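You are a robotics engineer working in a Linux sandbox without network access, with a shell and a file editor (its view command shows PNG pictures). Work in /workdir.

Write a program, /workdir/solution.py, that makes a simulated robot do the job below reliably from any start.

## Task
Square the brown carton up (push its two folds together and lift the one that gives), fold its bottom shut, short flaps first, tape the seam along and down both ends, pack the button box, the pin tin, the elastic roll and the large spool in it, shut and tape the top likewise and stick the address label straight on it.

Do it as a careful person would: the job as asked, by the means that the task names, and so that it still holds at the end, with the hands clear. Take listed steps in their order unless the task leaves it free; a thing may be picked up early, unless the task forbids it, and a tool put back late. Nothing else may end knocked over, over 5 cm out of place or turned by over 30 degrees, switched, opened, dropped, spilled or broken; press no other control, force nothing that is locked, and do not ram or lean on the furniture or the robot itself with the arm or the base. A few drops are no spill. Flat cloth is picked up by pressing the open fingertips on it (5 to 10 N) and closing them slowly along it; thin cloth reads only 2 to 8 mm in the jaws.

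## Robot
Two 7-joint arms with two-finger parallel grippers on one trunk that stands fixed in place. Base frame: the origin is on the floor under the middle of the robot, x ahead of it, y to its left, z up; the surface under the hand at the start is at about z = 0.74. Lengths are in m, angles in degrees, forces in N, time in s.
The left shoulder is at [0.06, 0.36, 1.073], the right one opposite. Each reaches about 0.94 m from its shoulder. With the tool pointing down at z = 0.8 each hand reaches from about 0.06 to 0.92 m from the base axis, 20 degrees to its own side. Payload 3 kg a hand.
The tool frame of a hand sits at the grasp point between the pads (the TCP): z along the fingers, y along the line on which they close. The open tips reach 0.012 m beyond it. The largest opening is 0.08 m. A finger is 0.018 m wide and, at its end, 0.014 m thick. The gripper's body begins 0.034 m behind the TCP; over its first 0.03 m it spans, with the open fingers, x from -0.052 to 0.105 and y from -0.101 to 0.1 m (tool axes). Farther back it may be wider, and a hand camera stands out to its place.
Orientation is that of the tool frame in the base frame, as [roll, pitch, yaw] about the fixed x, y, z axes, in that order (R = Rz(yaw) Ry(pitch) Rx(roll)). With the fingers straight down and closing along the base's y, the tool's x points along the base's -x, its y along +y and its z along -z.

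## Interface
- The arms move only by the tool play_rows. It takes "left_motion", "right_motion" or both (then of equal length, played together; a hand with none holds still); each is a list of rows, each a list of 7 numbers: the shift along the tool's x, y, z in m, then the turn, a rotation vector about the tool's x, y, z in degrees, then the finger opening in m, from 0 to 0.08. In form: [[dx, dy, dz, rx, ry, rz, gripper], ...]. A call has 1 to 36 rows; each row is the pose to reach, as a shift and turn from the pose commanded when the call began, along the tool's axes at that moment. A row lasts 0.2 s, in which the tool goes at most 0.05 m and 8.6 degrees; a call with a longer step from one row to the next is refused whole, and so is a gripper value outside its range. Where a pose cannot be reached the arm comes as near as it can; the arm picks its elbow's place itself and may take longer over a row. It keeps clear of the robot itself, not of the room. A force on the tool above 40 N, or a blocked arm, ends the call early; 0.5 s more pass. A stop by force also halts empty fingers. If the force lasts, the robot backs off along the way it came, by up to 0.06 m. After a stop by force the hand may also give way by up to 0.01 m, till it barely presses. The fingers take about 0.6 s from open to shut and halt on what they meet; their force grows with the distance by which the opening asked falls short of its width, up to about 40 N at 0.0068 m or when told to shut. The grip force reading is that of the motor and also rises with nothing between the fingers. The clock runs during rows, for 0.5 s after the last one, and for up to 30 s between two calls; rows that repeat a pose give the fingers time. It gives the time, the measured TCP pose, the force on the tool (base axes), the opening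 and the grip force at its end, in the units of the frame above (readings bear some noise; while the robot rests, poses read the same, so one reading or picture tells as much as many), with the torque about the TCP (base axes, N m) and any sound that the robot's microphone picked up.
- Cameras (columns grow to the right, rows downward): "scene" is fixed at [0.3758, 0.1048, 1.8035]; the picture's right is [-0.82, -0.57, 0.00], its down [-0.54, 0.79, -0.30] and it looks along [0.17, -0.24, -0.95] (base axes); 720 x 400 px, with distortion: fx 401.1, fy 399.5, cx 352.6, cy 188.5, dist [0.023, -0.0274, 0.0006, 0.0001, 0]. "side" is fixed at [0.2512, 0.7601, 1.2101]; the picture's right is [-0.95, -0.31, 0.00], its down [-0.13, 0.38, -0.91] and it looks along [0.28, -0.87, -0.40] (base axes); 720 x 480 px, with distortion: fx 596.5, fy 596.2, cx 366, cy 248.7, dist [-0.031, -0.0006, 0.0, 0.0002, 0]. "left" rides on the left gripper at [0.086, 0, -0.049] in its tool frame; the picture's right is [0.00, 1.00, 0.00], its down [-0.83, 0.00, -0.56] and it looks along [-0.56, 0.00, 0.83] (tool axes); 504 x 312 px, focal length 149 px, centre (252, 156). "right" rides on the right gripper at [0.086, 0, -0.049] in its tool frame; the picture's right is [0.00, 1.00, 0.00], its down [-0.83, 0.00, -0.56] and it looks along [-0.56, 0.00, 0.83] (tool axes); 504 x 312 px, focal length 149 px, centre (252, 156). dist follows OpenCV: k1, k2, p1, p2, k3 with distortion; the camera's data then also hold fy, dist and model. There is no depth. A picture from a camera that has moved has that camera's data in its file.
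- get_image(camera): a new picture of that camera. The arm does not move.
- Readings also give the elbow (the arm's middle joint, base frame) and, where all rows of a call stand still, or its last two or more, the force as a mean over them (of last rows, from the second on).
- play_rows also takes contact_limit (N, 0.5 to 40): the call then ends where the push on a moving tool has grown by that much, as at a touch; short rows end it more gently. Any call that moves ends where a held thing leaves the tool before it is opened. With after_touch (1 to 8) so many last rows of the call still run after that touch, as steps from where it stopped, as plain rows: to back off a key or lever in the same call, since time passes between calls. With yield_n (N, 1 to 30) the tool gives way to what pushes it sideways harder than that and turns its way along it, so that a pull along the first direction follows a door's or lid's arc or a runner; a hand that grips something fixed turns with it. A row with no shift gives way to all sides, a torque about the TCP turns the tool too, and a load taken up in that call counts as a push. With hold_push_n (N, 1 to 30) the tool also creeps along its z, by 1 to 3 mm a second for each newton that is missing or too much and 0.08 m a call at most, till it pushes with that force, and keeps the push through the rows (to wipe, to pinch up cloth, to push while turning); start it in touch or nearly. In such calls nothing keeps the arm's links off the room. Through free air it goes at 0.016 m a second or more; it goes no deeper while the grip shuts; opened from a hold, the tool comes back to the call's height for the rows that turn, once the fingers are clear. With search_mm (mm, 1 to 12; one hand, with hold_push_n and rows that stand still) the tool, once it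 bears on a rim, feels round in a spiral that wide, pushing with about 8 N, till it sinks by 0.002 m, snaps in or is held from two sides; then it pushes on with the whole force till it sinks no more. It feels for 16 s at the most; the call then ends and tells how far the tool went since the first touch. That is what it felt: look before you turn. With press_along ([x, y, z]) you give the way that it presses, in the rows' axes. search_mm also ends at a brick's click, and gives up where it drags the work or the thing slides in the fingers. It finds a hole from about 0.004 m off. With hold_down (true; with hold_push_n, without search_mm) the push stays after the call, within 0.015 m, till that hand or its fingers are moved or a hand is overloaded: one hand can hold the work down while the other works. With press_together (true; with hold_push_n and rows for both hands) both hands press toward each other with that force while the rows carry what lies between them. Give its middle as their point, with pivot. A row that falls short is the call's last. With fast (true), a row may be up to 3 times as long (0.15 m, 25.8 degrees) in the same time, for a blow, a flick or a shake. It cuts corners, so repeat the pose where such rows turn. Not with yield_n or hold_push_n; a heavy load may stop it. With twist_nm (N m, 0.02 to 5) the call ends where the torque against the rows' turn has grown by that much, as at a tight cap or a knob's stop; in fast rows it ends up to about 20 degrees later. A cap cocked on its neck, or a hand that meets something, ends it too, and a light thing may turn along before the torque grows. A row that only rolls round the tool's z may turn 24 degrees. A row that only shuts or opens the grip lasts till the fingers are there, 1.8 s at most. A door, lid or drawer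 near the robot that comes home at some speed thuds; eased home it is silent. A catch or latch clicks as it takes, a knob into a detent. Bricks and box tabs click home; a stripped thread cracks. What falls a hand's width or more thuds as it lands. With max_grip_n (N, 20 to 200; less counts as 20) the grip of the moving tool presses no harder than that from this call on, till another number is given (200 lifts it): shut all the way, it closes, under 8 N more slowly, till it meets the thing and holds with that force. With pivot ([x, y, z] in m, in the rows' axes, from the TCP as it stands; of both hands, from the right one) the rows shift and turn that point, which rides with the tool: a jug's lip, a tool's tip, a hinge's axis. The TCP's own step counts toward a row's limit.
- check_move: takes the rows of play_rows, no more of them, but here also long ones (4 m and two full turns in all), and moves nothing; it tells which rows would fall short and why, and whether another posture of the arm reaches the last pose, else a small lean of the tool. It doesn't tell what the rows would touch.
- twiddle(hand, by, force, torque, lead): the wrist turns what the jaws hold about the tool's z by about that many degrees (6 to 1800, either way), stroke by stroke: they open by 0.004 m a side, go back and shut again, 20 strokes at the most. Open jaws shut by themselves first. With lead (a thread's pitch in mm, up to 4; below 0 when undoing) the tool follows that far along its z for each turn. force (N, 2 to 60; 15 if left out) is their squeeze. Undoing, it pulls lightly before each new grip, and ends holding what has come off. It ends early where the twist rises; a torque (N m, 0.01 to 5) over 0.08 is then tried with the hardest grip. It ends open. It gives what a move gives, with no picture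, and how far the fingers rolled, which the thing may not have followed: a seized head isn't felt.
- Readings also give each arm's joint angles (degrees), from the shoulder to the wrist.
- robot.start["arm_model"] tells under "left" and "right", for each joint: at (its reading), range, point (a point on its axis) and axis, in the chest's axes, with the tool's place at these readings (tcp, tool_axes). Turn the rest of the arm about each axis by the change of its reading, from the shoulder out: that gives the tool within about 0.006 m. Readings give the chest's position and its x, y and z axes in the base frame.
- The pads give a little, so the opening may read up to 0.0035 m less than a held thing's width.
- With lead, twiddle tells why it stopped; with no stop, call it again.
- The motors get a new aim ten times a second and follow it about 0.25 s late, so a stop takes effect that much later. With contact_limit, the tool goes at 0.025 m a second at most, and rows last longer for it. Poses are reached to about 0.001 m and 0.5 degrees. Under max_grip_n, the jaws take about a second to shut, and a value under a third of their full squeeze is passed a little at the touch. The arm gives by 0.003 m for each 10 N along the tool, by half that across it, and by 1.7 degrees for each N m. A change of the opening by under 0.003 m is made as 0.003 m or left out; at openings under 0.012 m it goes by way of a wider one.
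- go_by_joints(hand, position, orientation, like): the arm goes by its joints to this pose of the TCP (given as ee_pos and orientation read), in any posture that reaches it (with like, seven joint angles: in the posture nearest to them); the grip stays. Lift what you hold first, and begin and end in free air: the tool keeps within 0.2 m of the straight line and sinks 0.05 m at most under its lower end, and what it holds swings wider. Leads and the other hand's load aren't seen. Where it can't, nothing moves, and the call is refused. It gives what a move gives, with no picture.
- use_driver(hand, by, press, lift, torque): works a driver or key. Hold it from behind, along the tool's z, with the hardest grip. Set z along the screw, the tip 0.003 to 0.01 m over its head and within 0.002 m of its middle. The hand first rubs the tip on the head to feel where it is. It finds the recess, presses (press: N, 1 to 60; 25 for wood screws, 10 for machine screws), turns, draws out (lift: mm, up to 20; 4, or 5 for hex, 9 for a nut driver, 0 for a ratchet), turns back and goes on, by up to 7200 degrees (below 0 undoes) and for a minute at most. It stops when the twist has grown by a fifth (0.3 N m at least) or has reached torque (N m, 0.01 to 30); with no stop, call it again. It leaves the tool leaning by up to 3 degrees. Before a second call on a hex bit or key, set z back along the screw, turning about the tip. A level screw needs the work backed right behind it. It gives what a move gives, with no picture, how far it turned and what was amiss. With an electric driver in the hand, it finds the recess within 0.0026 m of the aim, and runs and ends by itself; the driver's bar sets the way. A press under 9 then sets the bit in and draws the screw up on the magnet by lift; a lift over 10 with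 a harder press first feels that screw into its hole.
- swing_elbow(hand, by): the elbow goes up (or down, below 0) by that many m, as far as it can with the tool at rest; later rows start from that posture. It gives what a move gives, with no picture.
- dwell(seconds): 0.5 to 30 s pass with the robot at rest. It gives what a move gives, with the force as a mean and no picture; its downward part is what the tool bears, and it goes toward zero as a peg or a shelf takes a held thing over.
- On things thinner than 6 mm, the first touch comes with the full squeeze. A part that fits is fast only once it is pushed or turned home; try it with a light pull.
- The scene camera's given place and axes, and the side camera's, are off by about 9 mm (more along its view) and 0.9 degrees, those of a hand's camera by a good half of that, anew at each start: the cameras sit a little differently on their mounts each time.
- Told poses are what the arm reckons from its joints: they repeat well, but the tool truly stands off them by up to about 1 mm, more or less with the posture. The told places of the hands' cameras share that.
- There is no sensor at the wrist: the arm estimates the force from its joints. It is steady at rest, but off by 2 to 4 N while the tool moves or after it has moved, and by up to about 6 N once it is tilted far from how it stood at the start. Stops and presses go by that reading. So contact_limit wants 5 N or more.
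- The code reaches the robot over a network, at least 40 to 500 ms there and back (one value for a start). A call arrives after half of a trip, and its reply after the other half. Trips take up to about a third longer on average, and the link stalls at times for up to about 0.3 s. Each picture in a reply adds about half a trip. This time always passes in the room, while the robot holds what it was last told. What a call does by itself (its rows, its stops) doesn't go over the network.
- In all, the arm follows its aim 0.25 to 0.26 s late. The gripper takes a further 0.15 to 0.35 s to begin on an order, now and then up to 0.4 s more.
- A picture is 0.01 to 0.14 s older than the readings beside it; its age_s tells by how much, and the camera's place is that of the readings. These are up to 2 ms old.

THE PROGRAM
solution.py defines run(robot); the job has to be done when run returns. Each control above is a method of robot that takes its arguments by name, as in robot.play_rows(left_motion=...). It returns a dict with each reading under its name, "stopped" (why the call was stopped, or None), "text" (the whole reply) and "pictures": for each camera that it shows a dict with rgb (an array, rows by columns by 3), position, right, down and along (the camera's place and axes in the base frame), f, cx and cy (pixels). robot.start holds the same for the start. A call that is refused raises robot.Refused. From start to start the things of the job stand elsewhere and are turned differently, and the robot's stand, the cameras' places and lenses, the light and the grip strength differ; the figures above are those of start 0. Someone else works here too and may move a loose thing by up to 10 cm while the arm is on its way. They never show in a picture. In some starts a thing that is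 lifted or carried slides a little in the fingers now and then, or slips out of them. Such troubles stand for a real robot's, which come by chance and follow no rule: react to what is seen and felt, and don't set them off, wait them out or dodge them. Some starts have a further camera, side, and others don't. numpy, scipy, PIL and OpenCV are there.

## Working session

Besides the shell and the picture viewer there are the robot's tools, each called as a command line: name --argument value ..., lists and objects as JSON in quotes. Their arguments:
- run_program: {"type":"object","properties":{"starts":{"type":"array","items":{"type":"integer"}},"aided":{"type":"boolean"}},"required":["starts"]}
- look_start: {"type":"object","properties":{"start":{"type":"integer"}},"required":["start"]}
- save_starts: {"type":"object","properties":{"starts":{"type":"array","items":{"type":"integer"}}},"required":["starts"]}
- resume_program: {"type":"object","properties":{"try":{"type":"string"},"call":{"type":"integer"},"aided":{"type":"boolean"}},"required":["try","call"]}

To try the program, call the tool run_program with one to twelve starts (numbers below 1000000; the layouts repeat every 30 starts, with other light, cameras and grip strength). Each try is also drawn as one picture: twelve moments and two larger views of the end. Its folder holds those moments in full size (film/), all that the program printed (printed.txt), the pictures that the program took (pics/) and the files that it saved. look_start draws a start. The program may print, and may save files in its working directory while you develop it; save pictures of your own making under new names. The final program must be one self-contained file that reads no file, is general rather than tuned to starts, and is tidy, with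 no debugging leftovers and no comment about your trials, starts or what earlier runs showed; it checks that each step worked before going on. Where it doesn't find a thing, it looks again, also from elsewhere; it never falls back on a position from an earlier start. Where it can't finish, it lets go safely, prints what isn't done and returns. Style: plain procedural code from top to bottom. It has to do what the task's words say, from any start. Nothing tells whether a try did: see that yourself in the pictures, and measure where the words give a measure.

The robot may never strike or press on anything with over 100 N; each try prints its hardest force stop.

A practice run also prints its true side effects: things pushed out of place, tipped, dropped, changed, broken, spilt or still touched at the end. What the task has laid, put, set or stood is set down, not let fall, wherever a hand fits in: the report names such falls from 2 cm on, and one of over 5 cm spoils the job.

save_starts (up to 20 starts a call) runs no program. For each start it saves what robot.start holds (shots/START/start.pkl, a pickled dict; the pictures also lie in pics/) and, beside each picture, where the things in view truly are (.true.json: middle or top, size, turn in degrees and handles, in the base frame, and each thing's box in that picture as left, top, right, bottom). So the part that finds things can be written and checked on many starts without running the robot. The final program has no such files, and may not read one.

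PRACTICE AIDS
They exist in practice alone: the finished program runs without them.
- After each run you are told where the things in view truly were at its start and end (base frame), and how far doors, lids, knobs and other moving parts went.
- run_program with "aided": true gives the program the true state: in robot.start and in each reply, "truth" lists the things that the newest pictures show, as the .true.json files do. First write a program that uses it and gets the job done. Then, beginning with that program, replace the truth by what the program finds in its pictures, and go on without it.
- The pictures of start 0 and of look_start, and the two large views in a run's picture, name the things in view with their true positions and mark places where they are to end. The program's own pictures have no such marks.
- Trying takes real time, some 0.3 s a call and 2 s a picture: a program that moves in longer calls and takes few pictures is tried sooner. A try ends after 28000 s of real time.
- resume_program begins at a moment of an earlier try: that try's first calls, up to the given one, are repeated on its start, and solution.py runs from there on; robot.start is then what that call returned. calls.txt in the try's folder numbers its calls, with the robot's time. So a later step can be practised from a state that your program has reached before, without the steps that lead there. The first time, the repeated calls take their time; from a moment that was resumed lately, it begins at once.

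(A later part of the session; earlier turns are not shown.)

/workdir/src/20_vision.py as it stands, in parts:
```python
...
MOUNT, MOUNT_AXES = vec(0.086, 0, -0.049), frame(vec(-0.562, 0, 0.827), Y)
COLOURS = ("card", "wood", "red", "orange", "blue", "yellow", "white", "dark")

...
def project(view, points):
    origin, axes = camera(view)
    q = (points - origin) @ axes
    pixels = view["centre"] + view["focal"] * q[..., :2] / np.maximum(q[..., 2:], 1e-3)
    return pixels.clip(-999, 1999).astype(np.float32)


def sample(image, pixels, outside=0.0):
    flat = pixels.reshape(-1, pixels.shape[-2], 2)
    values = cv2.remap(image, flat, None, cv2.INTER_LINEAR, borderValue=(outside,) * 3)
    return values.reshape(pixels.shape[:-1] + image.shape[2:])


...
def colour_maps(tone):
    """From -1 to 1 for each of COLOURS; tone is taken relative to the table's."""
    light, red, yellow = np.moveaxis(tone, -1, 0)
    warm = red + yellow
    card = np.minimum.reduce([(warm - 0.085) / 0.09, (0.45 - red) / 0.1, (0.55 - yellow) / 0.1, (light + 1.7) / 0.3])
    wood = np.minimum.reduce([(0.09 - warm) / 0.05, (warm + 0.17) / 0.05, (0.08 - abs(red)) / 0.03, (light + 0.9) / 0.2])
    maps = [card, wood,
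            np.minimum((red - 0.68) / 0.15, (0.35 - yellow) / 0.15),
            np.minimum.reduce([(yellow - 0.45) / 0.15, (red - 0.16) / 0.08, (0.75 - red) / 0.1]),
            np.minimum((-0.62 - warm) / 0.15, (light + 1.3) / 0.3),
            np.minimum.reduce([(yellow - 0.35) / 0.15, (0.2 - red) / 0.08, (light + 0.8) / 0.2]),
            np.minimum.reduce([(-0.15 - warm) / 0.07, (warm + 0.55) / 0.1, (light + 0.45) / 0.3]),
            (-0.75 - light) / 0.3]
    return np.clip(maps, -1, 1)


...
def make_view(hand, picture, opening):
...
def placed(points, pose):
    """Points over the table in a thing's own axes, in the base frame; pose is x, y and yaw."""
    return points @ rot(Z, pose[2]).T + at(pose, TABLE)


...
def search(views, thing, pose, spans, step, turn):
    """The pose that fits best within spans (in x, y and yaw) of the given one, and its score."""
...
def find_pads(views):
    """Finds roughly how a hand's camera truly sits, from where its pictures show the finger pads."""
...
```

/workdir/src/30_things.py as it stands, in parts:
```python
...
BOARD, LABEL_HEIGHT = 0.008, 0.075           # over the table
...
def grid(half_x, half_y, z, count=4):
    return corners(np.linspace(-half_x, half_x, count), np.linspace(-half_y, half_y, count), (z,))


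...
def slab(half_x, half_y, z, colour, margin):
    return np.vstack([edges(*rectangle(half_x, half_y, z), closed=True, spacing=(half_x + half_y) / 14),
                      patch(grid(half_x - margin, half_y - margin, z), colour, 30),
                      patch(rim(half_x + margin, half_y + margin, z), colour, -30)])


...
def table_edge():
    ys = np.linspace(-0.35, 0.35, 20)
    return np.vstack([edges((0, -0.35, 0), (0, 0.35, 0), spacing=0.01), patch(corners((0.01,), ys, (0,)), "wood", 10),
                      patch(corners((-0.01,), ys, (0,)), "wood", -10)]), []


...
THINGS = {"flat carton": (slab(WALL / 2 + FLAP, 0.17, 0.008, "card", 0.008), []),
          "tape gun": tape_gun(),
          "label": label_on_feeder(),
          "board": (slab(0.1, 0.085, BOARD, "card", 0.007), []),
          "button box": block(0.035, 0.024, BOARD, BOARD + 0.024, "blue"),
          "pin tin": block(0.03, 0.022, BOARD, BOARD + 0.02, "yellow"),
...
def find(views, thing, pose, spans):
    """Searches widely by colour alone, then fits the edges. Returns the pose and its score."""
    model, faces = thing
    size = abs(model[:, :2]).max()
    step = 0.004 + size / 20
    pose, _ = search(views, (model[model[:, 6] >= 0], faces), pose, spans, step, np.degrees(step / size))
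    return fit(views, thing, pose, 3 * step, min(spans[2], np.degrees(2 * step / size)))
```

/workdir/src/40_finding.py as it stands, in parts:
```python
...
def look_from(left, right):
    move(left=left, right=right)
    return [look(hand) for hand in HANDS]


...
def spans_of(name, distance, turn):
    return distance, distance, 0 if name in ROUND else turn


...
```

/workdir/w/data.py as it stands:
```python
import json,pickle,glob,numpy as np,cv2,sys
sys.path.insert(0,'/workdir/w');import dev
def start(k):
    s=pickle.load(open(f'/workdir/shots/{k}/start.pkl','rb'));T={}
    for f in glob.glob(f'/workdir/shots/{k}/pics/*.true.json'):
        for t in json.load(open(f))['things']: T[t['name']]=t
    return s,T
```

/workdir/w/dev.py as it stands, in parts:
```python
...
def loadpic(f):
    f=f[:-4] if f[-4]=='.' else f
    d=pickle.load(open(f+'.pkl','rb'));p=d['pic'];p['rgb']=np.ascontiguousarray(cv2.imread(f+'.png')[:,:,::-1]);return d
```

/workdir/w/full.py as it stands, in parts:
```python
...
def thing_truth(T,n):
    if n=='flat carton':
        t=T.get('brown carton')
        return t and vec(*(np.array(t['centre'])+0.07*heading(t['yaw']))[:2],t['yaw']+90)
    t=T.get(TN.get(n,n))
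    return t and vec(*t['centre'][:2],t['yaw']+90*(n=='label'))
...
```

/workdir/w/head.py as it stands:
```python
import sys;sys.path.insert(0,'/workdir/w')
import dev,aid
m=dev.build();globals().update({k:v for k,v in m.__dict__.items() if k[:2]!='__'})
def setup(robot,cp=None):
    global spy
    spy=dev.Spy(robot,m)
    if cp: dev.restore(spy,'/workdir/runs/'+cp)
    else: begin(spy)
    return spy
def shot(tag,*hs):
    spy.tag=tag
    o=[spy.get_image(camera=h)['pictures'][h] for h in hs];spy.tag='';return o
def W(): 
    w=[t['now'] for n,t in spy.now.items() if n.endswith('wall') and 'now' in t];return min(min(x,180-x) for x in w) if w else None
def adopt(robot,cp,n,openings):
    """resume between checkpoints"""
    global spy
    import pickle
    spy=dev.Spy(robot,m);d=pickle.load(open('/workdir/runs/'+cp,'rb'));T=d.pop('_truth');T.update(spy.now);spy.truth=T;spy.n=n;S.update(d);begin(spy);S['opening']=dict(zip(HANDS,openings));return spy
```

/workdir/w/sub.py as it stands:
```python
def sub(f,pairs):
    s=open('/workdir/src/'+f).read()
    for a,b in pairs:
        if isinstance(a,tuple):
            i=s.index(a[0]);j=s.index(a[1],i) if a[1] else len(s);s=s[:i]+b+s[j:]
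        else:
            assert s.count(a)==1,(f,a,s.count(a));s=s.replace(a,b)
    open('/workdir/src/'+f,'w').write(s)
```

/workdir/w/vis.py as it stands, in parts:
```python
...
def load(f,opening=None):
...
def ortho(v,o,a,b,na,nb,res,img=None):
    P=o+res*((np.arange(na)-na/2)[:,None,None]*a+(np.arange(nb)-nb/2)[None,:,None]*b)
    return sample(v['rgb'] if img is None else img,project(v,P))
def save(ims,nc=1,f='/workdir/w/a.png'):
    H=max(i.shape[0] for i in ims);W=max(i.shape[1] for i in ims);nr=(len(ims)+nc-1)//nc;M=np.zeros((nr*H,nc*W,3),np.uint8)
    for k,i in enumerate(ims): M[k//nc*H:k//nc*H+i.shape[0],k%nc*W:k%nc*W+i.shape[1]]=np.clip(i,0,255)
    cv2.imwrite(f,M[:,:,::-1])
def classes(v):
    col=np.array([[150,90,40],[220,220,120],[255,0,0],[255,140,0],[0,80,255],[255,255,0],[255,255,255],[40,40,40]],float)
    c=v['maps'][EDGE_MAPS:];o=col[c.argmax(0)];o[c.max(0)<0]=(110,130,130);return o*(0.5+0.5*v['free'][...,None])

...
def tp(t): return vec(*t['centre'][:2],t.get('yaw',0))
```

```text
truly, parts that move: brown carton left bottom flap turns from 90 (shut) to 0 (open) degrees: 0 at the start, 0 to 148 on the way, 89.7 at the end; brown carton front bottom flap turns from 90 (shut) to 0 (open) degrees: 0 at the start, -0.1 to 90.3 on the way, 90 at the end; brown carton left wall turns from 90 (shut) to 0 (open) degrees: 2 at the start, 2 to 134.6 on the way, 89.5 at the end; brown carton back bottom flap turns from 90 (shut) to 0 (open) degrees: 0 at the start, 0 to 90.4 on the way, 90 at the end; brown carton left top flap turns from 90 (shut) to 0 (open) degrees: 0 at the start, 0 to 146.9 on the way, 89.9 at the end; brown carton front top flap turns from 90 (shut) to 0 (open) degrees: 0 at the start, -151.6 to 90.3 on the way, 90.3 at the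 end; brown carton back wall turns from 90 (shut) to 0 (open) degrees: 178 at the start, 45.4 to 178 on the way, 90.5 at the end; brown carton back top flap turns from 90 (shut) to 0 (open) degrees: 0 at the start, -150.7 to 90.4 on the way, 90.3 at the end
cps {1: 15, 2: 60, 3: 73, 4: 123, 5: 169, 6: 190, 7: 270, 8: 304, 9: 354, 10: 400, 11: 432} t=970

start 35: the program ran to its end; ended at 1075 s after 429 calls; force stops 0; side effects: button box was let fall 3 cm into its place; pin tin was let fall 4 cm into its place; elastic roll was let fall 4 cm into its place; picture: runs/086_start35/film.png
truly, at the start (base frame, m): brown carton middle [0.58, -0.269, 0.742], turned -51.0 degrees; button box middle [0.558, 0.136, 0.76], turned -114.0 degrees; brown carton inside top [0.546, -0.297, 0.813], turned -51.0 degrees; pin tin middle [0.511, 0.043, 0.758], turned -122.0 degrees; elastic roll middle [0.637, 0.097, 0.76], turned -117.0 degrees; large spool middle [0.59, 0.004, 0.776], turned -117.0 degrees; address label middle [0.787, -0.027, 0.815], turned -96.0 degrees; brown carton left bottom flap middle [0.497, -0.298, 0.748], turned to 0.0 degrees (shut 90.0, open 0.0); brown carton front bottom flap middle [0.513, -0.324, 0.742], turned to 0.0 degrees (shut 90.0, open 0.0); brown carton left wall middle [0.561, -0.246, 0.748], turned to 2.0 degrees (shut 90.0, open 0.0); brown carton back bottom flap middle [0.602, -0.432, 0.751], turned to 0.0 degrees (shut 90.0, open 0.0); grey cardigan middle [0.795, 0.209, 0.768], its own corners (two of the hem, then the upper outer ends) [[0.803, 0.283, 0.743], [0.865, 0.13, 0.743], [0.794, 0.154, 0.745], [0.738, 0.211, 0.742]], the middle of its top edge [0.853, 0.236, 0.742], 16% lying open; brown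 carton back wall middle [0.669, -0.377, 0.751], turned to 178.0 degrees (shut 90.0, open 0.0); brown carton left top flap middle [0.625, -0.194, 0.748], turned to 0.0 degrees (shut 90.0, open 0.0); notions board middle [0.574, 0.07, 0.744], turned -117.0 degrees; brown carton front top flap middle [0.647, -0.214, 0.742], turned to 0.0 degrees (shut 90.0, open 0.0)
truly, at the end (base frame, m): brown carton middle [0.602, -0.163, 0.792], turned 3.0 degrees; button box middle [0.667, -0.22, 0.759], turned 4.0 degrees; brown carton inside top [0.605, -0.235, 0.748], turned 3.0 degrees; pin tin middle [0.542, -0.227, 0.757], turned -177.0 degrees; elastic roll middle [0.609, -0.259, 0.756], turned -118.0 degrees; large spool middle [0.603, -0.208, 0.771], turned -115.0 degrees; address label middle [0.613, -0.235, 0.845], turned -86.0 degrees; notions board middle [0.574, 0.07, 0.744], turned -117.0 degrees; red tape gun middle [0.675, -0.557, 0.769], turned 11.0 degrees; brown carton front top flap middle [0.603, -0.199, 0.843], turned to 90.3 degrees (shut 90.0, open 0.0); brown carton back top flap middle [0.609, -0.271, 0.843], turned to 90.1 degrees (shut 90.0, open 0.0); brown carton back wall middle [0.611, -0.307, 0.792], turned to 91.2 degrees (shut 90.0, open 0.0); grey cardigan middle [0.795, 0.209, 0.768], its own corners (two of the hem, then the upper outer ends) [[0.803, 0.283, 0.743], [0.865, 0.13, 0.743], [0.794, 0.154, 0.745], [0.738, 0.211, 0.742]], the middle of its top edge [0.853, 0.236, 0.742], 16% lying open; brown carton left top flap middle [0.54, -0.237, 0.839], turned to 89.9 degrees (shut 90.0, open 0.0); label feeder middle [0.813, -0.03, 0.777], turned -96.0 degrees; brown carton right top flap middle [0.672, -0.232, 0.839], turned to 89.9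 degrees (shut 90.0, open 0.0)
truly, parts that move: brown carton left bottom flap turns from 90 (shut) to 0 (open) degrees: 0 at the start, 0 to 149.4 on the way, 89.7 at the end; brown carton front bottom flap turns from 90 (shut) to 0 (open) degrees: 0 at the start, -0.1 to 90.4 on the way, 90 at the end; brown carton left wall turns from 90 (shut) to 0 (open) degrees: 2 at the start, 2 to 133.9 on the way, 88.8 at the end; brown carton back bottom flap turns from 90 (shut) to 0 (open) degrees: 0 at the start, -0.5 to 90.4 on the way, 90 at the end; brown carton back wall turns from 90 (shut) to 0 (open) degrees: 178 at the start, 46.1 to 178 on the way, 91.2 at the end; brown carton left top flap turns from 90 (shut) to 0 (open) degrees: 0 at the start, 0 to 146.9 on the way, 89.9 at the end; brown carton front top flap turns from 90 (shut) to 0 (open) degrees: 0 at the start, -157.1 to 90.3 on the way, 90.3 at the end; brown carton back top flap turns from 90 (shut) to 0 (open) degrees: 0 at the start, -148.8 to 90.3 on the way, 90.1 at the end
cps {1: 15, 2: 60, 3: 73, 4: 123, 5: 167, 6: 188, 7: 268, 8: 302, 9: 352, 10: 397, 11: 429} t=1073

start 36: the program ran to its end; ended at 303 s after 143 calls; force stops 0; side effects: np carton front bottom is still touched; np gun is still touched; picture: runs/086_start36/film.png
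truly, at the start (base frame, m): brown carton middle [0.464, -0.192, 0.742], turned -62.0 degrees; button box middle [0.4, 0.102, 0.76], turned -86.0 degrees; brown carton inside top [0.424, -0.213, 0.813], turned -62.0 degrees; pin tin middle [0.402, -0.002, 0.758], turned -94.0 degrees; elastic roll middle [0.488, 0.104, 0.76], turned -89.0 degrees; large spool middle [0.49, 0.0, 0.776], turned -89.0 degrees; address label middle [0.624, 0.046, 0.815], turned -95.0 degrees; brown carton left wall middle [0.45, -0.166, 0.748], turned to 2.0 degrees (shut 90.0, open 0.0); brown carton back wall middle [0.529, -0.316, 0.751], turned to 178.0 degrees (shut 90.0, open 0.0); brown carton left bottom flap middle [0.377, -0.204, 0.748], turned to 0.0 degrees (shut 90.0, open 0.0); brown carton front bottom flap middle [0.387, -0.232, 0.742], turned to 0.0 degrees (shut 90.0, open 0.0); brown carton back bottom flap middle [0.452, -0.356, 0.751], turned to 0.0 degrees (shut 90.0, open 0.0); label feeder middle [0.65, 0.043, 0.777], turned -95.0 degrees; brown carton left top flap middle [0.523, -0.127, 0.748], turned to 0.0 degrees (shut 90.0, open 0.0); brown carton front top flap middle [0.54, -0.152, 0.742], turned to 0.0 degrees (shut 90.0, open 0.0); brown carton back top flap middle [0.605, -0.276, 0.751], turned to 0.0 degrees (shut 90.0, open 0.0)
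truly, at the end (base frame, m): brown carton middle [0.508, -0.134, 0.861], turned -159.0 degrees; button box middle [0.4, 0.102, 0.76], turned -86.0 degrees; brown carton inside top [0.533, -0.201, 0.906], turned -159.0 degrees; pin tin middle [0.402, -0.002, 0.758], turned -94.0 degrees; elastic roll middle [0.488, 0.104, 0.76], turned -89.0 degrees; large spool middle [0.49, 0.0, 0.776], turned -89.0 degrees; address label middle [0.624, 0.046, 0.815], turned -95.0 degrees; brown carton front bottom flap middle [0.52, -0.167, 0.911], turned to 90.3 degrees (shut 90.0, open 0.0); red tape gun middle [0.425, -0.249, 1.016], turned 16.0 degrees; brown carton right bottom flap middle [0.469, -0.227, 0.908], turned to 90.1 degrees (shut 90.0, open 0.0); brown carton left bottom flap middle [0.592, -0.178, 0.908], turned to 90.1 degrees (shut 90.0, open 0.0); brown carton back bottom flap middle [0.541, -0.237, 0.912], turned to 90.3 degrees (shut 90.0, open 0.0); brown carton right wall middle [0.435, -0.239, 0.861], turned to 87.8 degrees (shut 90.0, open 0.0); brown carton left wall middle [0.626, -0.166, 0.861], turned to 87.8 degrees (shut 90.0, open 0.0); brown carton back wall middle [0.554, -0.27, 0.861], turned to 92.2 degrees (shut 90.0, open 0.0); brown carton front top flap middle [0.509, -0.139, 0.775], turned to 7.8 degrees (shut 90.0, open 0.0)
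truly, parts that move: brown carton left wall turns from 90 (shut) to 0 (open) degrees: 2 at the start, 2 to 134.2 on the way, 87.8 at the end; brown carton back wall turns from 90 (shut) to 0 (open) degrees: 178 at the start, 45.8 to 178 on the way, 92.2 at the end; brown carton left bottom flap turns from 90 (shut) to 0 (open) degrees: 0 at the start, 0 to 148.9 on the way, 90.1 at the end; brown carton front bottom flap turns from 90 (shut) to 0 (open) degrees: 0 at the start, 0 to 90.3 on the way, 90.3 at the end; brown carton back bottom flap turns from 90 (shut) to 0 (open) degrees: 0 at the start, 0 to 90.4 on the way, 90.3 at the end; brown carton left top flap turns from 90 (shut) to 0 (open) degrees: 0 at the start, 0 to 0 on the way, 0 at the end; brown carton front top flap turns from 90 (shut) to 0 (open) degrees: 0 at the start, 0 to 7.8 on the way, 7.8 at the end; brown carton back top flap turns from 90 (shut) to 0 (open) degrees: 0 at the start, -0.4 to 6.5 on the way, 6.5 at the end
TROUBLE in taping its bottom call 141 : the tape does not cut ['<lambda>:1491', 'tape_shut:1425', 'tape_seam:1148']
cps {1: 15, 2: 45, 3: 58, 4: 108} t=302

start 37: the program ran to its end; ended at 584 s after 284 calls; force stops 0; side effects: np carton front top is still touched; button box was let fall 4 cm into its place; pin tin was let fall 4 cm into its place; elastic roll was let fall 3 cm into its place; picture: runs/086_start37/film.png
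truly, at the start (base frame, m): brown carton middle [0.651, -0.278, 0.742], turned -44.0 degrees; button box middle [0.596, 0.052, 0.76], turned -87.0 degrees; brown carton inside top [0.62, -0.31, 0.813], turned -44.0 degrees; pin tin middle [0.596, -0.052, 0.758], turned -95.0 degrees; elastic roll middle [0.684, 0.052, 0.76], turned -90.0 degrees; large spool middle [0.684, -0.052, 0.776], turned -90.0 degrees; address label middle [0.834, -0.014, 0.815], turned -104.0 degrees; brown carton left bottom flap middle [0.572, -0.316, 0.748], turned to 0.0 degrees (shut 90.0, open 0.0); brown carton front bottom flap middle [0.591, -0.34, 0.742], turned to 0.0 degrees (shut 90.0, open 0.0); notions board middle [0.64, 0.0, 0.744], turned -90.0 degrees; brown carton left wall middle [0.629, -0.257, 0.748], turned to 2.0 degrees (shut 90.0, open 0.0); brown carton back bottom flap middle [0.692, -0.437, 0.751], turned to 0.0 degrees (shut 90.0, open 0.0); brown carton left top flap middle [0.687, -0.197, 0.748], turned to 0.0 degrees (shut 90.0, open 0.0); brown carton front top flap middle [0.711, -0.215, 0.742], turned to 0.0 degrees (shut 90.0, open 0.0); brown carton back wall middle [0.752, -0.375, 0.751], turned to 178.0 degrees (shut 90.0, open 0.0); red tape gun middle [0.678, -0.623, 0.769], turned 11.0 degrees
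truly, at the end (base frame, m): brown carton middle [0.605, -0.239, 0.796], turned 2.0 degrees; button box middle [0.669, -0.32, 0.761], turned -178.0 degrees; brown carton inside top [0.607, -0.31, 0.749], turned 2.0 degrees; pin tin middle [0.549, -0.326, 0.759], turned -177.0 degrees; elastic roll middle [0.607, -0.288, 0.758], turned -46.0 degrees; large spool middle [0.61, -0.339, 0.772], turned -86.0 degrees; address label middle [0.834, -0.014, 0.815], turned -104.0 degrees; brown carton front top flap middle [0.604, -0.21, 0.865], turned to -59.8 degrees (shut 90.0, open 0.0); brown carton right top flap middle [0.71, -0.31, 0.876], turned to -0.0 degrees (shut 90.0, open 0.0); brown carton front bottom flap middle [0.606, -0.274, 0.744], turned to 90.1 degrees (shut 90.0, open 0.0); brown carton right wall middle [0.71, -0.308, 0.794], turned to 89.4 degrees (shut 90.0, open 0.0); brown carton right bottom flap middle [0.674, -0.308, 0.747], turned to 89.8 degrees (shut 90.0, open 0.0); brown carton left top flap middle [0.506, -0.316, 0.876], turned to 0.1 degrees (shut 90.0, open 0.0); brown carton left wall middle [0.506, -0.314, 0.794], turned to 89.4 degrees (shut 90.0, open 0.0); brown carton left bottom flap middle [0.542, -0.311, 0.747], turned to 89.8 degrees (shut 90.0, open 0.0); brown carton back top flap middle [0.611, -0.392, 0.878], turned to -12.1 degrees (shut 90.0, open 0.0)
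truly, parts that move: brown carton left bottom flap turns from 90 (shut) to 0 (open) degrees: 0 at the start, 0 to 148.1 on the way, 89.8 at the end; brown carton front bottom flap turns from 90 (shut) to 0 (open) degrees: 0 at the start, -0.1 to 90.4 on the way, 90.1 at the end; brown carton left wall turns from 90 (shut) to 0 (open) degrees: 2 at the start, 2 to 135 on the way, 89.4 at the end; brown carton back bottom flap turns from 90 (shut) to 0 (open) degrees: 0 at the start, -0.5 to 90.4 on the way, 89.8 at the end; brown carton left top flap turns from 90 (shut) to 0 (open) degrees: 0 at the start, 0 to 0.2 on the way, 0.1 at the end; brown carton front top flap turns from 90 (shut) to 0 (open) degrees: 0 at the start, -151.1 to 4.1 on the way, -59.8 at the end; brown carton back wall turns from 90 (shut) to 0 (open) degrees: 178 at the start, 45 to 178 on the way, 90.6 at the end; brown carton back top flap turns from 90 (shut) to 0 (open) degrees: 0 at the start, -152.5 to 26.2 on the way, -12.1 at the end
TROUBLE in standing its flaps up call 282 : stopped in row 15 (right hand): the held thing left the tool; the commanded pose is now the measured one ['stand_flaps_up:1461', 'raise_long_flap:1199', 'move:185']
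cps {1: 15, 2: 61, 3: 74, 4: 124, 5: 174, 6: 195, 7: 268} t=584

start 39: the program ran to its end; ended at 1002 s after 479 calls; force stops 0; side effects: button box was let fall 5 cm into its place; pin tin was let fall 3 cm into its place; elastic roll was let fall 2 cm into its place; picture: runs/086_start39/film.png
truly, at the start (base frame, m): brown carton middle [0.658, -0.248, 0.742], turned -107.0 degrees; button box middle [0.596, 0.102, 0.76], turned -87.0 degrees; brown carton inside top [0.615, -0.235, 0.813], turned -107.0 degrees; pin tin middle [0.596, -0.002, 0.758], turned -95.0 degrees; elastic roll middle [0.684, 0.102, 0.76], turned -90.0 degrees; large spool middle [0.684, -0.002, 0.776], turned -90.0 degrees; address label middle [0.833, 0.016, 0.815], turned -76.0 degrees; grey cardigan middle [0.845, 0.259, 0.768], its own corners (two of the hem, then the upper outer ends) [[0.853, 0.333, 0.743], [0.915, 0.18, 0.743], [0.844, 0.204, 0.745], [0.788, 0.261, 0.742]], the middle of its top edge [0.903, 0.286, 0.742], 16% lying open; notions board middle [0.64, 0.05, 0.744], turned -90.0 degrees; brown carton back bottom flap middle [0.534, -0.357, 0.751], turned to 0.0 degrees (shut 90.0, open 0.0); brown carton right bottom flap middle [0.529, -0.387, 0.744], turned to -0.0 degrees (shut 90.0, open 0.0); brown carton back wall middle [0.617, -0.382, 0.751], turned to 178.0 degrees (shut 90.0, open 0.0); label feeder middle [0.858, 0.022, 0.777], turned -76.0 degrees; brown carton front bottom flap middle [0.575, -0.223, 0.742], turned to 0.0 degrees (shut 90.0, open 0.0); brown carton left bottom flap middle [0.588, -0.195, 0.748], turned to 0.0 degrees (shut 90.0, open 0.0); brown carton back top flap middle [0.699, -0.407, 0.751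], turned to 0.0 degrees (shut 90.0, open 0.0)
truly, at the end (base frame, m): brown carton middle [0.637, -0.136, 0.792], turned -6.0 degrees; button box middle [0.683, -0.218, 0.759], turned -14.0 degrees; brown carton inside top [0.629, -0.208, 0.748], turned -6.0 degrees; pin tin middle [0.56, -0.211, 0.757], turned 178.0 degrees; large spool middle [0.615, -0.253, 0.765], turned -95.0 degrees; address label middle [0.641, -0.208, 0.845], turned -96.0 degrees; notions board middle [0.64, 0.05, 0.744], turned -90.0 degrees; red tape gun middle [0.717, -0.57, 0.769], turned 0.0 degrees; brown carton front top flap middle [0.633, -0.172, 0.843], turned to 90.3 degrees (shut 90.0, open 0.0); brown carton back top flap middle [0.626, -0.244, 0.843], turned to 90.2 degrees (shut 90.0, open 0.0); brown carton back wall middle [0.622, -0.279, 0.792], turned to 90.3 degrees (shut 90.0, open 0.0); brown carton left top flap middle [0.564, -0.201, 0.839], turned to 90.0 degrees (shut 90.0, open 0.0); brown carton right top flap middle [0.695, -0.215, 0.839], turned to 90.0 degrees (shut 90.0, open 0.0); brown carton left wall middle [0.528, -0.197, 0.792], turned to 89.7 degrees (shut 90.0, open 0.0); grey cardigan middle [0.845, 0.259, 0.768], its own corners (two of the hem, then the upper outer ends) [[0.853, 0.333, 0.743], [0.915, 0.18, 0.743], [0.844, 0.204, 0.745], [0.788, 0.261, 0.742]], the middle of its top edge [0.903, 0.286, 0.742], 16% lying open; label feeder middle [0.858, 0.022, 0.777], turned -76.0 degrees
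truly, parts that move: brown carton back bottom flap turns from 90 (shut) to 0 (open) degrees: 0 at the start, -0.3 to 90.4 on the way, 90 at the end; brown carton right bottom flap turns from 90 (shut) to 0 (open) degrees: -0 at the start, -0 to 164.7 on the way, 89.7 at the end; brown carton back wall turns from 90 (shut) to 0 (open) degrees: 178 at the start, 45.8 to 178 on the way, 90.3 at the end; brown carton front bottom flap turns from 90 (shut) to 0 (open) degrees: 0 at the start, 0 to 90.3 on the way, 90 at the end; brown carton left bottom flap turns from 90 (shut) to 0 (open) degrees: 0 at the start, 0 to 146.7 on the way, 89.7 at the end; brown carton back top flap turns from 90 (shut) to 0 (open) degrees: 0 at the start, -149.1 to 90.3 on the way, 90.2 at the end; brown carton left wall turns from 90 (shut) to 0 (open) degrees: 2 at the start, 2 to 134.2 on the way, 89.7 at the end; brown carton front top flap turns from 90 (shut) to 0 (open) degrees: 0 at the start, -153.4 to 90.3 on the way, 90.3 at the end
cps {1: 15, 2: 46, 3: 59, 4: 109, 5: 163, 6: 184, 7: 320, 8: 354, 9: 404, 10: 447, 11: 479} t=1002

start 41: the program ran to its end; ended at 1010 s after 404 calls; force stops 0; side effects: button box was let fall 4 cm into its place; pin tin was let fall 3 cm into its place; elastic roll was let fall 4 cm into its place; picture: runs/086_start41/film.png
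truly, at the start (base frame, m): button box middle [0.505, 0.208, 0.76], turned -94.0 degrees; brown carton inside top [0.591, -0.096, 0.813], turned -103.0 degrees; pin tin middle [0.493, 0.105, 0.758], turned -102.0 degrees; elastic roll middle [0.593, 0.198, 0.76], turned -97.0 degrees; large spool middle [0.581, 0.095, 0.776], turned -97.0 degrees; address label middle [0.727, 0.123, 0.815], turned -62.0 degrees; brown carton back bottom flap middle [0.518, -0.222, 0.751], turned to 0.0 degrees (shut 90.0, open 0.0); brown carton right bottom flap middle [0.515, -0.252, 0.744], turned to -0.0 degrees (shut 90.0, open 0.0); brown carton back wall middle [0.602, -0.242, 0.751], turned to 178.0 degrees (shut 90.0, open 0.0); brown carton right wall middle [0.595, -0.272, 0.744], turned to 2.0 degrees (shut 90.0, open 0.0); brown carton back top flap middle [0.686, -0.262, 0.751], turned to 0.0 degrees (shut 90.0, open 0.0); brown carton right top flap middle [0.675, -0.291, 0.744], turned to -0.0 degrees (shut 90.0, open 0.0); brown carton front bottom flap middle [0.551, -0.086, 0.742], turned to 0.0 degrees (shut 90.0, open 0.0); red tape gun middle [0.609, -0.446, 0.769], turned 18.0 degrees; brown carton left bottom flap middle [0.562, -0.058, 0.748], turned to 0.0 degrees (shut 90.0, open 0.0); brown carton left wall middle [0.642, -0.077, 0.748], turned to 2.0 degrees (shut 90.0, open 0.0)
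truly, at the end (base frame, m): brown carton middle [0.574, -0.13, 0.792], turned 6.0 degrees; button box middle [0.643, -0.179, 0.759], turned 9.0 degrees; brown carton inside top [0.581, -0.201, 0.748], turned 6.0 degrees; pin tin middle [0.521, -0.195, 0.757], turned -172.0 degrees; elastic roll middle [0.586, -0.222, 0.755], turned -92.0 degrees; large spool middle [0.582, -0.172, 0.771], turned -87.0 degrees; address label middle [0.59, -0.202, 0.845], turned -83.0 degrees; notions board middle [0.543, 0.151, 0.744], turned -97.0 degrees; red tape gun middle [0.609, -0.448, 0.769], turned 19.0 degrees; label feeder middle [0.751, 0.136, 0.777], turned -61.0 degrees; orange shorts middle [0.725, -0.694, 0.782], its own corners (two of the hem, then the upper outer ends) [[0.677, -0.667, 0.741], [0.712, -0.751, 0.741], [0.763, -0.719, 0.744], [0.762, -0.669, 0.741]], the middle of its top edge [0.799, -0.675, 0.742], 19% lying open; brown carton front top flap middle [0.577, -0.165, 0.843], turned to 90.3 degrees (shut 90.0, open 0.0); brown carton back top flap middle [0.588, -0.237, 0.843], turned to 90.2 degrees (shut 90.0, open 0.0); brown carton back wall middle [0.591, -0.272, 0.792], turned to 91.2 degrees (shut 90.0, open 0.0); brown carton left top flap middle [0.517, -0.207, 0.839], turned to 90.0 degrees (shut 90.0, open 0.0); brown carton right top flap middle [0.648, -0.195, 0.839], turned to 90.0 degrees (shut 90.0, open 0.0)
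truly, parts that move: brown carton back bottom flap turns from 90 (shut) to 0 (open) degrees: 0 at the start, 0 to 90.4 on the way, 90 at the end; brown carton right bottom flap turns from 90 (shut) to 0 (open) degrees: -0 at the start, -0 to 153 on the way, 89.7 at the end; brown carton back wall turns from 90 (shut) to 0 (open) degrees: 178 at the start, 45 to 178 on the way, 91.2 at the end; brown carton right wall turns from 90 (shut) to 0 (open) degrees: 2 at the start, 2 to 135 on the way, 88.8 at the end; brown carton back top flap turns from 90 (shut) to 0 (open) degrees: 0 at the start, -153.7 to 90.3 on the way, 90.2 at the end; brown carton right top flap turns from 90 (shut) to 0 (open) degrees: -0 at the start, -0 to 148.2 on the way, 90 at the end; brown carton front bottom flap turns from 90 (shut) to 0 (open) degrees: 0 at the start, -0.2 to 90.4 on the way, 90 at the end; brown carton left bottom flap turns from 90 (shut) to 0 (open) degrees: 0 at the start, 0 to 149.1 on the way, 89.7 at the end
cps {1: 15, 2: 46, 3: 59, 4: 109, 5: 153, 6: 174, 7: 244, 8: 278, 9: 328, 10: 372, 11: 404} t=1008

start 43: the program ran to its end; ended at 26 s after 17 calls; force stops 0; side effects: none; picture: runs/086_start43/film.png
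truly, at the start (base frame, m): brown carton middle [0.558, -0.079, 0.742], turned -99.0 degrees; button box middle [0.446, 0.252, 0.76], turned -87.0 degrees; brown carton inside top [0.514, -0.072, 0.813], turned -99.0 degrees; pin tin middle [0.446, 0.148, 0.758], turned -95.0 degrees; elastic roll middle [0.534, 0.252, 0.76], turned -90.0 degrees; large spool middle [0.534, 0.148, 0.776], turned -90.0 degrees; address label middle [0.642, 0.158, 0.815], turned -90.0 degrees; notions board middle [0.49, 0.2, 0.744], turned -90.0 degrees; brown carton back top flap middle [0.621, -0.231, 0.751], turned to 0.0 degrees (shut 90.0, open 0.0); brown carton back wall middle [0.535, -0.217, 0.751], turned to 178.0 degrees (shut 90.0, open 0.0); grey cardigan middle [0.695, 0.409, 0.768], its own corners (two of the hem, then the upper outer ends) [[0.703, 0.483, 0.743], [0.765, 0.33, 0.743], [0.694, 0.355, 0.745], [0.638, 0.411, 0.742]], the middle of its top edge [0.752, 0.437, 0.742], 16% lying open; brown carton right top flap middle [0.612, -0.26, 0.744], turned to -0.0 degrees (shut 90.0, open 0.0); brown carton front top flap middle [0.643, -0.093, 0.742], turned to 0.0 degrees (shut 90.0, open 0.0); brown carton left top flap middle [0.644, -0.063, 0.748], turned to 0.0 degrees (shut 90.0, open 0.0); brown carton right wall middle [0.53, -0.247, 0.744], turned to 2.0 degrees (shut 90.0, open 0.0); label feeder middle [0.668, 0.158, 0.777], turned -90.0 degrees
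truly, at the end (base frame, m): button box middle [0.446, 0.252, 0.76], turned -87.0 degrees; brown carton inside top [0.514, -0.072, 0.813], turned -99.0 degrees; pin tin middle [0.446, 0.148, 0.758], turned -95.0 degrees; elastic roll middle [0.534, 0.252, 0.76], turned -90.0 degrees; large spool middle [0.534, 0.148, 0.776], turned -90.0 degrees; address label middle [0.642, 0.158, 0.815], turned -90.0 degrees; red tape gun middle [0.55, -0.418, 0.769], turned 12.0 degrees; brown carton left wall middle [0.562, -0.05, 0.748], turned to 2.0 degrees (shut 90.0, open 0.0); brown carton left top flap middle [0.644, -0.063, 0.748], turned to 0.0 degrees (shut 90.0, open 0.0); brown carton left bottom flap middle [0.481, -0.036, 0.748], turned to 0.0 degrees (shut 90.0, open 0.0); brown carton front top flap middle [0.643, -0.093, 0.742], turned to 0.0 degrees (shut 90.0, open 0.0); brown carton front bottom flap middle [0.472, -0.066, 0.742], turned to 0.0 degrees (shut 90.0, open 0.0); label feeder middle [0.668, 0.158, 0.777], turned -90.0 degrees; brown carton back wall middle [0.535, -0.217, 0.751], turned to 178.0 degrees (shut 90.0, open 0.0); orange shorts middle [0.675, -0.644, 0.782], its own corners (two of the hem, then the upper outer ends) [[0.627, -0.617, 0.741], [0.662, -0.701, 0.741], [0.713, -0.669, 0.744], [0.712, -0.619, 0.741]], the middle of its top edge [0.749, -0.625, 0.742], 19% lying open; brown carton right top flap middle [0.612, -0.26, 0.744], turned to -0.0 degrees (shut 90.0, open 0.0)
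truly, parts that move: brown carton back top flap turns from 90 (shut) to 0 (open) degrees: 0 at the start, 0 to 0 on the way, 0 at the end; brown carton back wall turns from 90 (shut) to 0 (open) degrees: 178 at the start, 178 to 178 on the way, 178 at the end; brown carton right top flap turns from 90 (shut) to 0 (open) degrees: -0 at the start, -0 to -0 on the way, -0 at the end; brown carton front top flap turns from 90 (shut) to 0 (open) degrees: 0 at the start, 0 to 0 on the way, 0 at the end; brown carton left top flap turns from 90 (shut) to 0 (open) degrees: 0 at the start, 0 to 0 on the way, 0 at the end; brown carton right wall turns from 90 (shut) to 0 (open) degrees: 2 at the start, 2 to 2 on the way, 2 at the end; brown carton right bottom flap turns from 90 (shut) to 0 (open) degrees: -0 at the start, -0 to -0 on the way, -0 at the end; brown carton back bottom flap turns from 90 (shut) to 0 (open) degrees: 0 at the start, 0 to 0 on the way, 0 at the end
TROUBLE in finding the things call 15 : the board is not to be seen ['find_things:1357', 'survey:692']
cps {} t=22

start 46: the program ran to its end; ended at 26 s after 17 calls; force stops 0; side effects: none; picture: runs/086_start46/film.png
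truly, at the start (base frame, m): brown carton middle [0.622, -0.071, 0.742], turned -116.0 degrees; button box middle [0.612, 0.222, 0.76], turned 171.0 degrees; brown carton inside top [0.582, -0.051, 0.813], turned -116.0 degrees; pin tin middle [0.511, 0.244, 0.758], turned 163.0 degrees; elastic roll middle [0.593, 0.136, 0.76], turned 168.0 degrees; large spool middle [0.492, 0.159, 0.776], turned 168.0 degrees; address label middle [0.725, 0.176, 0.815], turned -95.0 degrees; brown carton back wall middle [0.561, -0.197, 0.751], turned to 178.0 degrees (shut 90.0, open 0.0); brown carton back bottom flap middle [0.483, -0.159, 0.751], turned to 0.0 degrees (shut 90.0, open 0.0); brown carton right bottom flap middle [0.474, -0.188, 0.744], turned to -0.0 degrees (shut 90.0, open 0.0); brown carton back top flap middle [0.639, -0.234, 0.751], turned to 0.0 degrees (shut 90.0, open 0.0); brown carton front bottom flap middle [0.544, -0.033, 0.742], turned to 0.0 degrees (shut 90.0, open 0.0); brown carton left wall middle [0.635, -0.043, 0.748], turned to 2.0 degrees (shut 90.0, open 0.0); brown carton left bottom flap middle [0.561, -0.008, 0.748], turned to 0.0 degrees (shut 90.0, open 0.0); brown carton front top flap middle [0.699, -0.108, 0.742], turned to 0.0 degrees (shut 90.0, open 0.0); red tape gun middle [0.626, -0.417, 0.769], turned 9.0 degrees
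truly, at the end (base frame, m): brown carton middle [0.622, -0.071, 0.742], turned -116.0 degrees; button box middle [0.612, 0.222, 0.76], turned 171.0 degrees; brown carton inside top [0.582, -0.051, 0.813], turned -116.0 degrees; pin tin middle [0.511, 0.244, 0.758], turned 163.0 degrees; elastic roll middle [0.593, 0.136, 0.76], turned 168.0 degrees; large spool middle [0.492, 0.159, 0.776], turned 168.0 degrees; address label middle [0.725, 0.176, 0.815], turned -95.0 degrees; red tape gun middle [0.626, -0.417, 0.769], turned 9.0 degrees; brown carton left bottom flap middle [0.561, -0.008, 0.748], turned to 0.0 degrees (shut 90.0, open 0.0); brown carton left wall middle [0.635, -0.043, 0.748], turned to 2.0 degrees (shut 90.0, open 0.0); brown carton front bottom flap middle [0.544, -0.033, 0.742], turned to 0.0 degrees (shut 90.0, open 0.0); brown carton left top flap middle [0.709, -0.079, 0.748], turned to 0.0 degrees (shut 90.0, open 0.0); brown carton back bottom flap middle [0.483, -0.159, 0.751], turned to 0.0 degrees (shut 90.0, open 0.0); brown carton front top flap middle [0.699, -0.108, 0.742], turned to 0.0 degrees (shut 90.0, open 0.0); brown carton back wall middle [0.561, -0.197, 0.751], turned to 178.0 degrees (shut 90.0, open 0.0); brown carton right bottom flap middle [0.474, -0.188, 0.744], turned to -0.0 degrees (shut 90.0, open 0.0)
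truly, parts that move: brown carton back wall turns from 90 (shut) to 0 (open) degrees: 178 at the start, 178 to 178 on the way, 178 at the end; brown carton back bottom flap turns from 90 (shut) to 0 (open) degrees: 0 at the start, 0 to 0 on the way, 0 at the end; brown carton right bottom flap turns from 90 (shut) to 0 (open) degrees: -0 at the start, -0 to -0 on the way, -0 at the end; brown carton back top flap turns from 90 (shut) to 0 (open) degrees: 0 at the start, 0 to 0 on the way, 0 at the end; brown carton front bottom flap turns from 90 (shut) to 0 (open) degrees: 0 at the start, 0 to 0 on the way, 0 at the end; brown carton left wall turns from 90 (shut) to 0 (open) degrees: 2 at the start, 2 to 2 on the way, 2 at the end; brown carton left bottom flap turns from 90 (shut) to 0 (open) degrees: 0 at the start, 0 to 0 on the way, 0 at the end; brown carton front top flap turns from 90 (shut) to 0 (open) degrees: 0 at the start, 0 to 0 on the way, 0 at the end
TROUBLE in finding the things call 15 : the button box is not to be seen ['find_things:1357', 'survey:692']
cps {} t=23
```

```bash
cd /workdir/w; grep FIT ../runs/086_start43/log.txt ../runs/086_start46/log.txt | sed -E 's/ C\[.*//; s/.*start//; s/.log.txt: *FIT//' | cut -c1-100; cat > t1.py <<'E'
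from vis import *
import full
ims=[]
for k in (43,46):
    vs=[load(f) for f in sorted(glob.glob(f'/workdir/runs/086_start{k}/p*look_from.pkl'))];T=vs[-1]['truth'];b=full.thing_truth(T,'board')
    if b is None: b=vec(0.552,0.19,168)
    for v in vs[2:6]:
        o=at(b,TABLE+0.02);ims+=[ortho(v,o,X,Y,200,200,0.0015),ortho(v,o,X,Y,200,200,0.0015,classes(v).astype(np.float32))]
        print(k,v['hand'],*[n+str(np.median(sample(v['tone'],project(v,placed(p,q))),0).round(2)) for n,p,q in(('board',rim(0.09,0.075,0.008,9),b),('box',grid(0.03,0.02,0.032),tp(T['button box'])),('tin',grid(0.025,0.018,0.028),tp(T['pin tin'])))])
save(ims,8)
E
python t1.py
```

```text
43 flat carton find [ 0.546 -0.151 -9.456] s=0.47 err=-1.5,-2.8,-0.5° Wb=178 Wl=2 Wr=2
43 tape gun find [ 0.55  -0.419 14.653] s=0.57 err=0.3,-0.8,2.7° Wb=178 Wl=2 Wr=2
43 label find [ 0.643  0.155 -0.013] s=0.56 err=0.8,-2.7,-0.0° Wb=178 Wl=2 Wr=2
43 board find [ 0.539 -0.064 -9.962] s=0.24 err=48.8,-264.0,80.0° Wb=178 Wl=2 Wr=2
43 board find [ 0.539 -0.064 -9.851] s=0.24 err=49.1,-264.0,80.1°
43 board find [ 0.539 -0.064 -9.723] s=0.24 err=49.4,-264.4,80.3° Wl=2 Wb=178
46 flat carton find [  0.589  -0.136 -25.263] s=0.53 err=-2.3,-2.4,0.7°
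46 tape gun find [ 0.627 -0.418  9.341] s=0.59 err=1.4,-1.2,0.3°
46 label find [ 0.725  0.175 -4.955] s=0.68 err=0.1,-0.6,0.0°
46 board find [  0.607  -0.049 -25.354] s=0.35 err=54.9,-239.4,-13.4°
46 board find [ 0.587 -0.056 64.765] s=0.35 err=35.2,-246.1,76.8°
46 button box find [  0.701   0.027 -29.38 ] s=0.06 err=89.3,-195.4,-20.4°
46 button box find [  0.686  -0.119 143.218] s=0.05 err=74.2,-340.9,-27.8°
43 left board[-0.29  0.06 -0.07] box[-0.18 -0.35 -0.5 ] tin[0.06 0.04 0.46]
43 right board[-0.45  0.13  0.04] box[-0.15 -0.39 -0.49] tin[-0.07  0.06  0.72]
43 left board[-0.27  0.05 -0.08] box[-0.14 -0.27 -0.45] tin[ 0.21 -0.02  0.02]
43 right board[-0.36  0.12  0.01] box[-0.11 -0.3  -0.46] tin[0.02 0.04 0.4 ]
46 left board[-0.4   0.09 -0.05] box[-0.16 -0.36 -0.48] tin[-0.08  0.04  0.44]
46 right board[-0.46  0.14  0.05] box[-0.17 -0.45 -0.51] tin[-0.09  0.06  0.74]
46 left board[-0.4   0.08 -0.07] box[-0.05 -0.29 -0.41] tin[-0.07  0.05  0.55]
46 right board[-0.44  0.13  0.05] box[-0.13 -0.35 -0.45] tin[-0.02  0.05  0.64]
```

View /workdir/w/a.png

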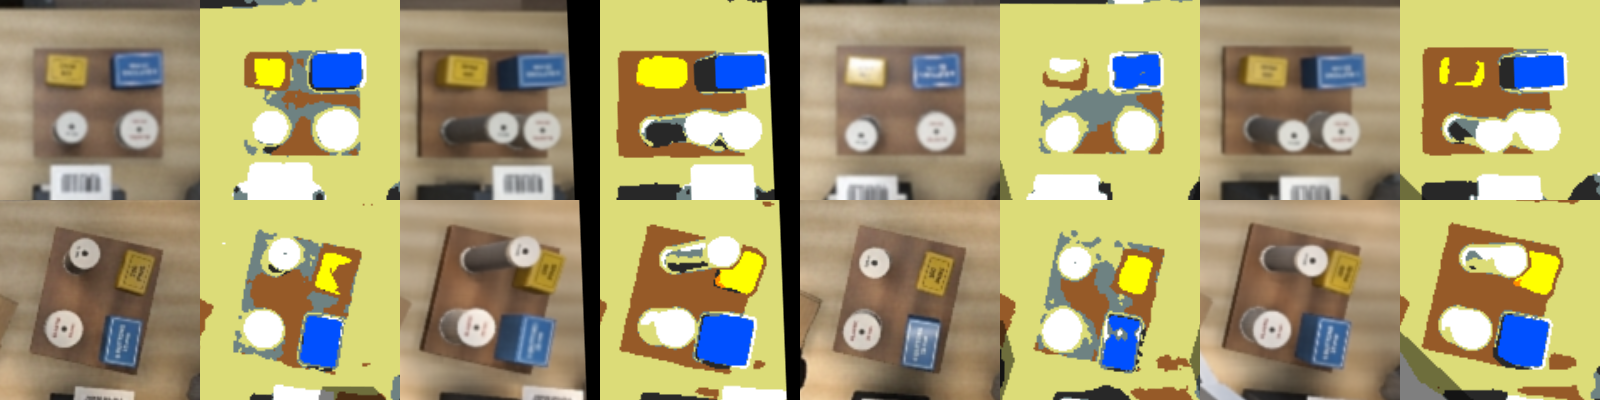

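```bash
cd /workdir/w; cat > e.py <<'E'
from sub import sub
sub('20_vision.py',[('COLOURS = ("card", "wood", "red"','COLOURS = ("card", "wood", "walnut", "red"'),
('''    maps = [card, wood,
''','''    walnut = np.minimum.reduce([(red - yellow - 0.04) / 0.04, (0.4 - red) / 0.1, (warm + 0.15) / 0.1, (-0.1 - light) / 0.1])
    maps = [card, wood, walnut,
''')])
sub('30_things.py',[('slab(0.1, 0.085, BOARD, "card", 0.007)','slab(0.1, 0.085, BOARD, "walnut", 0.007)')])
E
python e.py; sed -i 's/col=np.array(\[\[150,90,40\],\[220,220,120\],/col=np.array([[150,90,40],[220,220,120],[130,40,130],/' vis.py
cat > surv.py <<'E'
"""offline regression of the survey's search"""
from vis import *
import full,time
seen=set();runs=[]
for run in sorted(glob.glob('/workdir/runs/*'))[::-1]:
    fs=sorted(glob.glob(run+'/p00*look_from.pkl'))[:6];k=run.split('start')[1]
    if len(fs)==6 and k not in seen and int(run.split('/')[-1][:3])>=int(sys.argv[2]): seen.add(k);runs.append((k,fs))
for k,fs in runs[int(sys.argv[1])::2]:
    S['wood']={};S['mount']={h:np.zeros(6) for h in HANDS};ds=[dev.loadpic(f) for f in fs];T=ds[-1]['truth'];t0=time.time()
    views=[make_view(d['hand'],d['pic'],0.08) for d in ds]
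    for hand in HANDS: find_pads([v for v in views if v['hand']==hand])
    o=['e%.3f'%search(views, table_edge(), vec(0.4, -0.15, 0), (0.16, 0, 0), 0.002, 1)[0][0]]
    for name,thing in THINGS.items():
        pose, spans = AREAS.get(name) or (S["board"], spans_of(name, 0.13, 90))
        S[name],sc=find(views,thing,pose,spans);t=full.thing_truth(T,name)
        e=np.hypot(*(S[name]-t)[:2])*1e3 if t is not None else -1
        o.append('%s%02d%s'%(name.split()[-1][:3],sc*100,'' if 0<=e<6 else '(%d)'%e))
    print(k,*o,'%ds'%(time.time()-t0),flush=True)
E
(python surv.py 0 80 > s0.txt & python surv.py 1 80 > s1.txt; wait); cat s0.txt s1.txt
```

```text
46 e0.388 car53 gun58 lab68 boa54 box71 tin64 rol78 spo80 6s
41 e0.390 car48(-1) gun50 lab58 boa52 box66 tin51 rol72 spo71 6s
37 e0.494 car54 gun65 lab53 boa56 box65 tin63 rol64 spo70 6s
35 e0.440 car52 gun59(-1) lab48 boa48 box62 tin47 rol58 spo60 5s
33 e0.388 car46 gun43 lab50 boa45(6) box65 tin61 rol58 spo61(6) 5s
7 e0.490 car56 gun62(-1) lab53 boa54 box62 tin62 rol68 spo68 6s
28 e0.290 car52 gun59 lab63 boa52 box70 tin58 rol77 spo78 5s
20 e0.292 car56 gun62 lab59 boa51 box64 tin56 rol75 spo78 5s
1 e0.486 car62 gun66(-1) lab48 boa52 box66 tin66 rol62 spo68 5s
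2 e0.490 car55 gun57 lab51 boa49 box63 tin61 rol75 spo75 5s
43 e0.340 car47 gun57 lab55 boa49 box65 tin54 rol68 spo70 6s
39 e0.488 car45(7) gun58(-1) lab49 boa46 box57(6) tin51 rol53 spo53 6s
36 e0.286 car53 gun69 lab44 boa50 box58 tin64 rol61 spo73 6s
34 e0.438 car55 gun71(-1) lab56 boa56 box67 tin65 rol73 spo70 5s
32 e0.490 car50 gun60 lab44 boa43 box60 tin60 rol57 spo52 5s
6 e0.290 car57 gun70 lab59 boa57 box66 tin68 rol79 spo81 5s
21 e0.392 car57 gun68(-1) lab56 boa53 box54 tin57 rol69 spo77 5s
16 e0.390 car47 gun48 lab55 boa24(31) box60 tin50 rol65 spo66 5s
0 e0.390 car53 gun68(6) lab54 boa55 box73 tin68 rol78 spo74 5s
17 e0.390 car51 gun50 lab49 boa56 box69 tin64 rol76 spo71 5s
```

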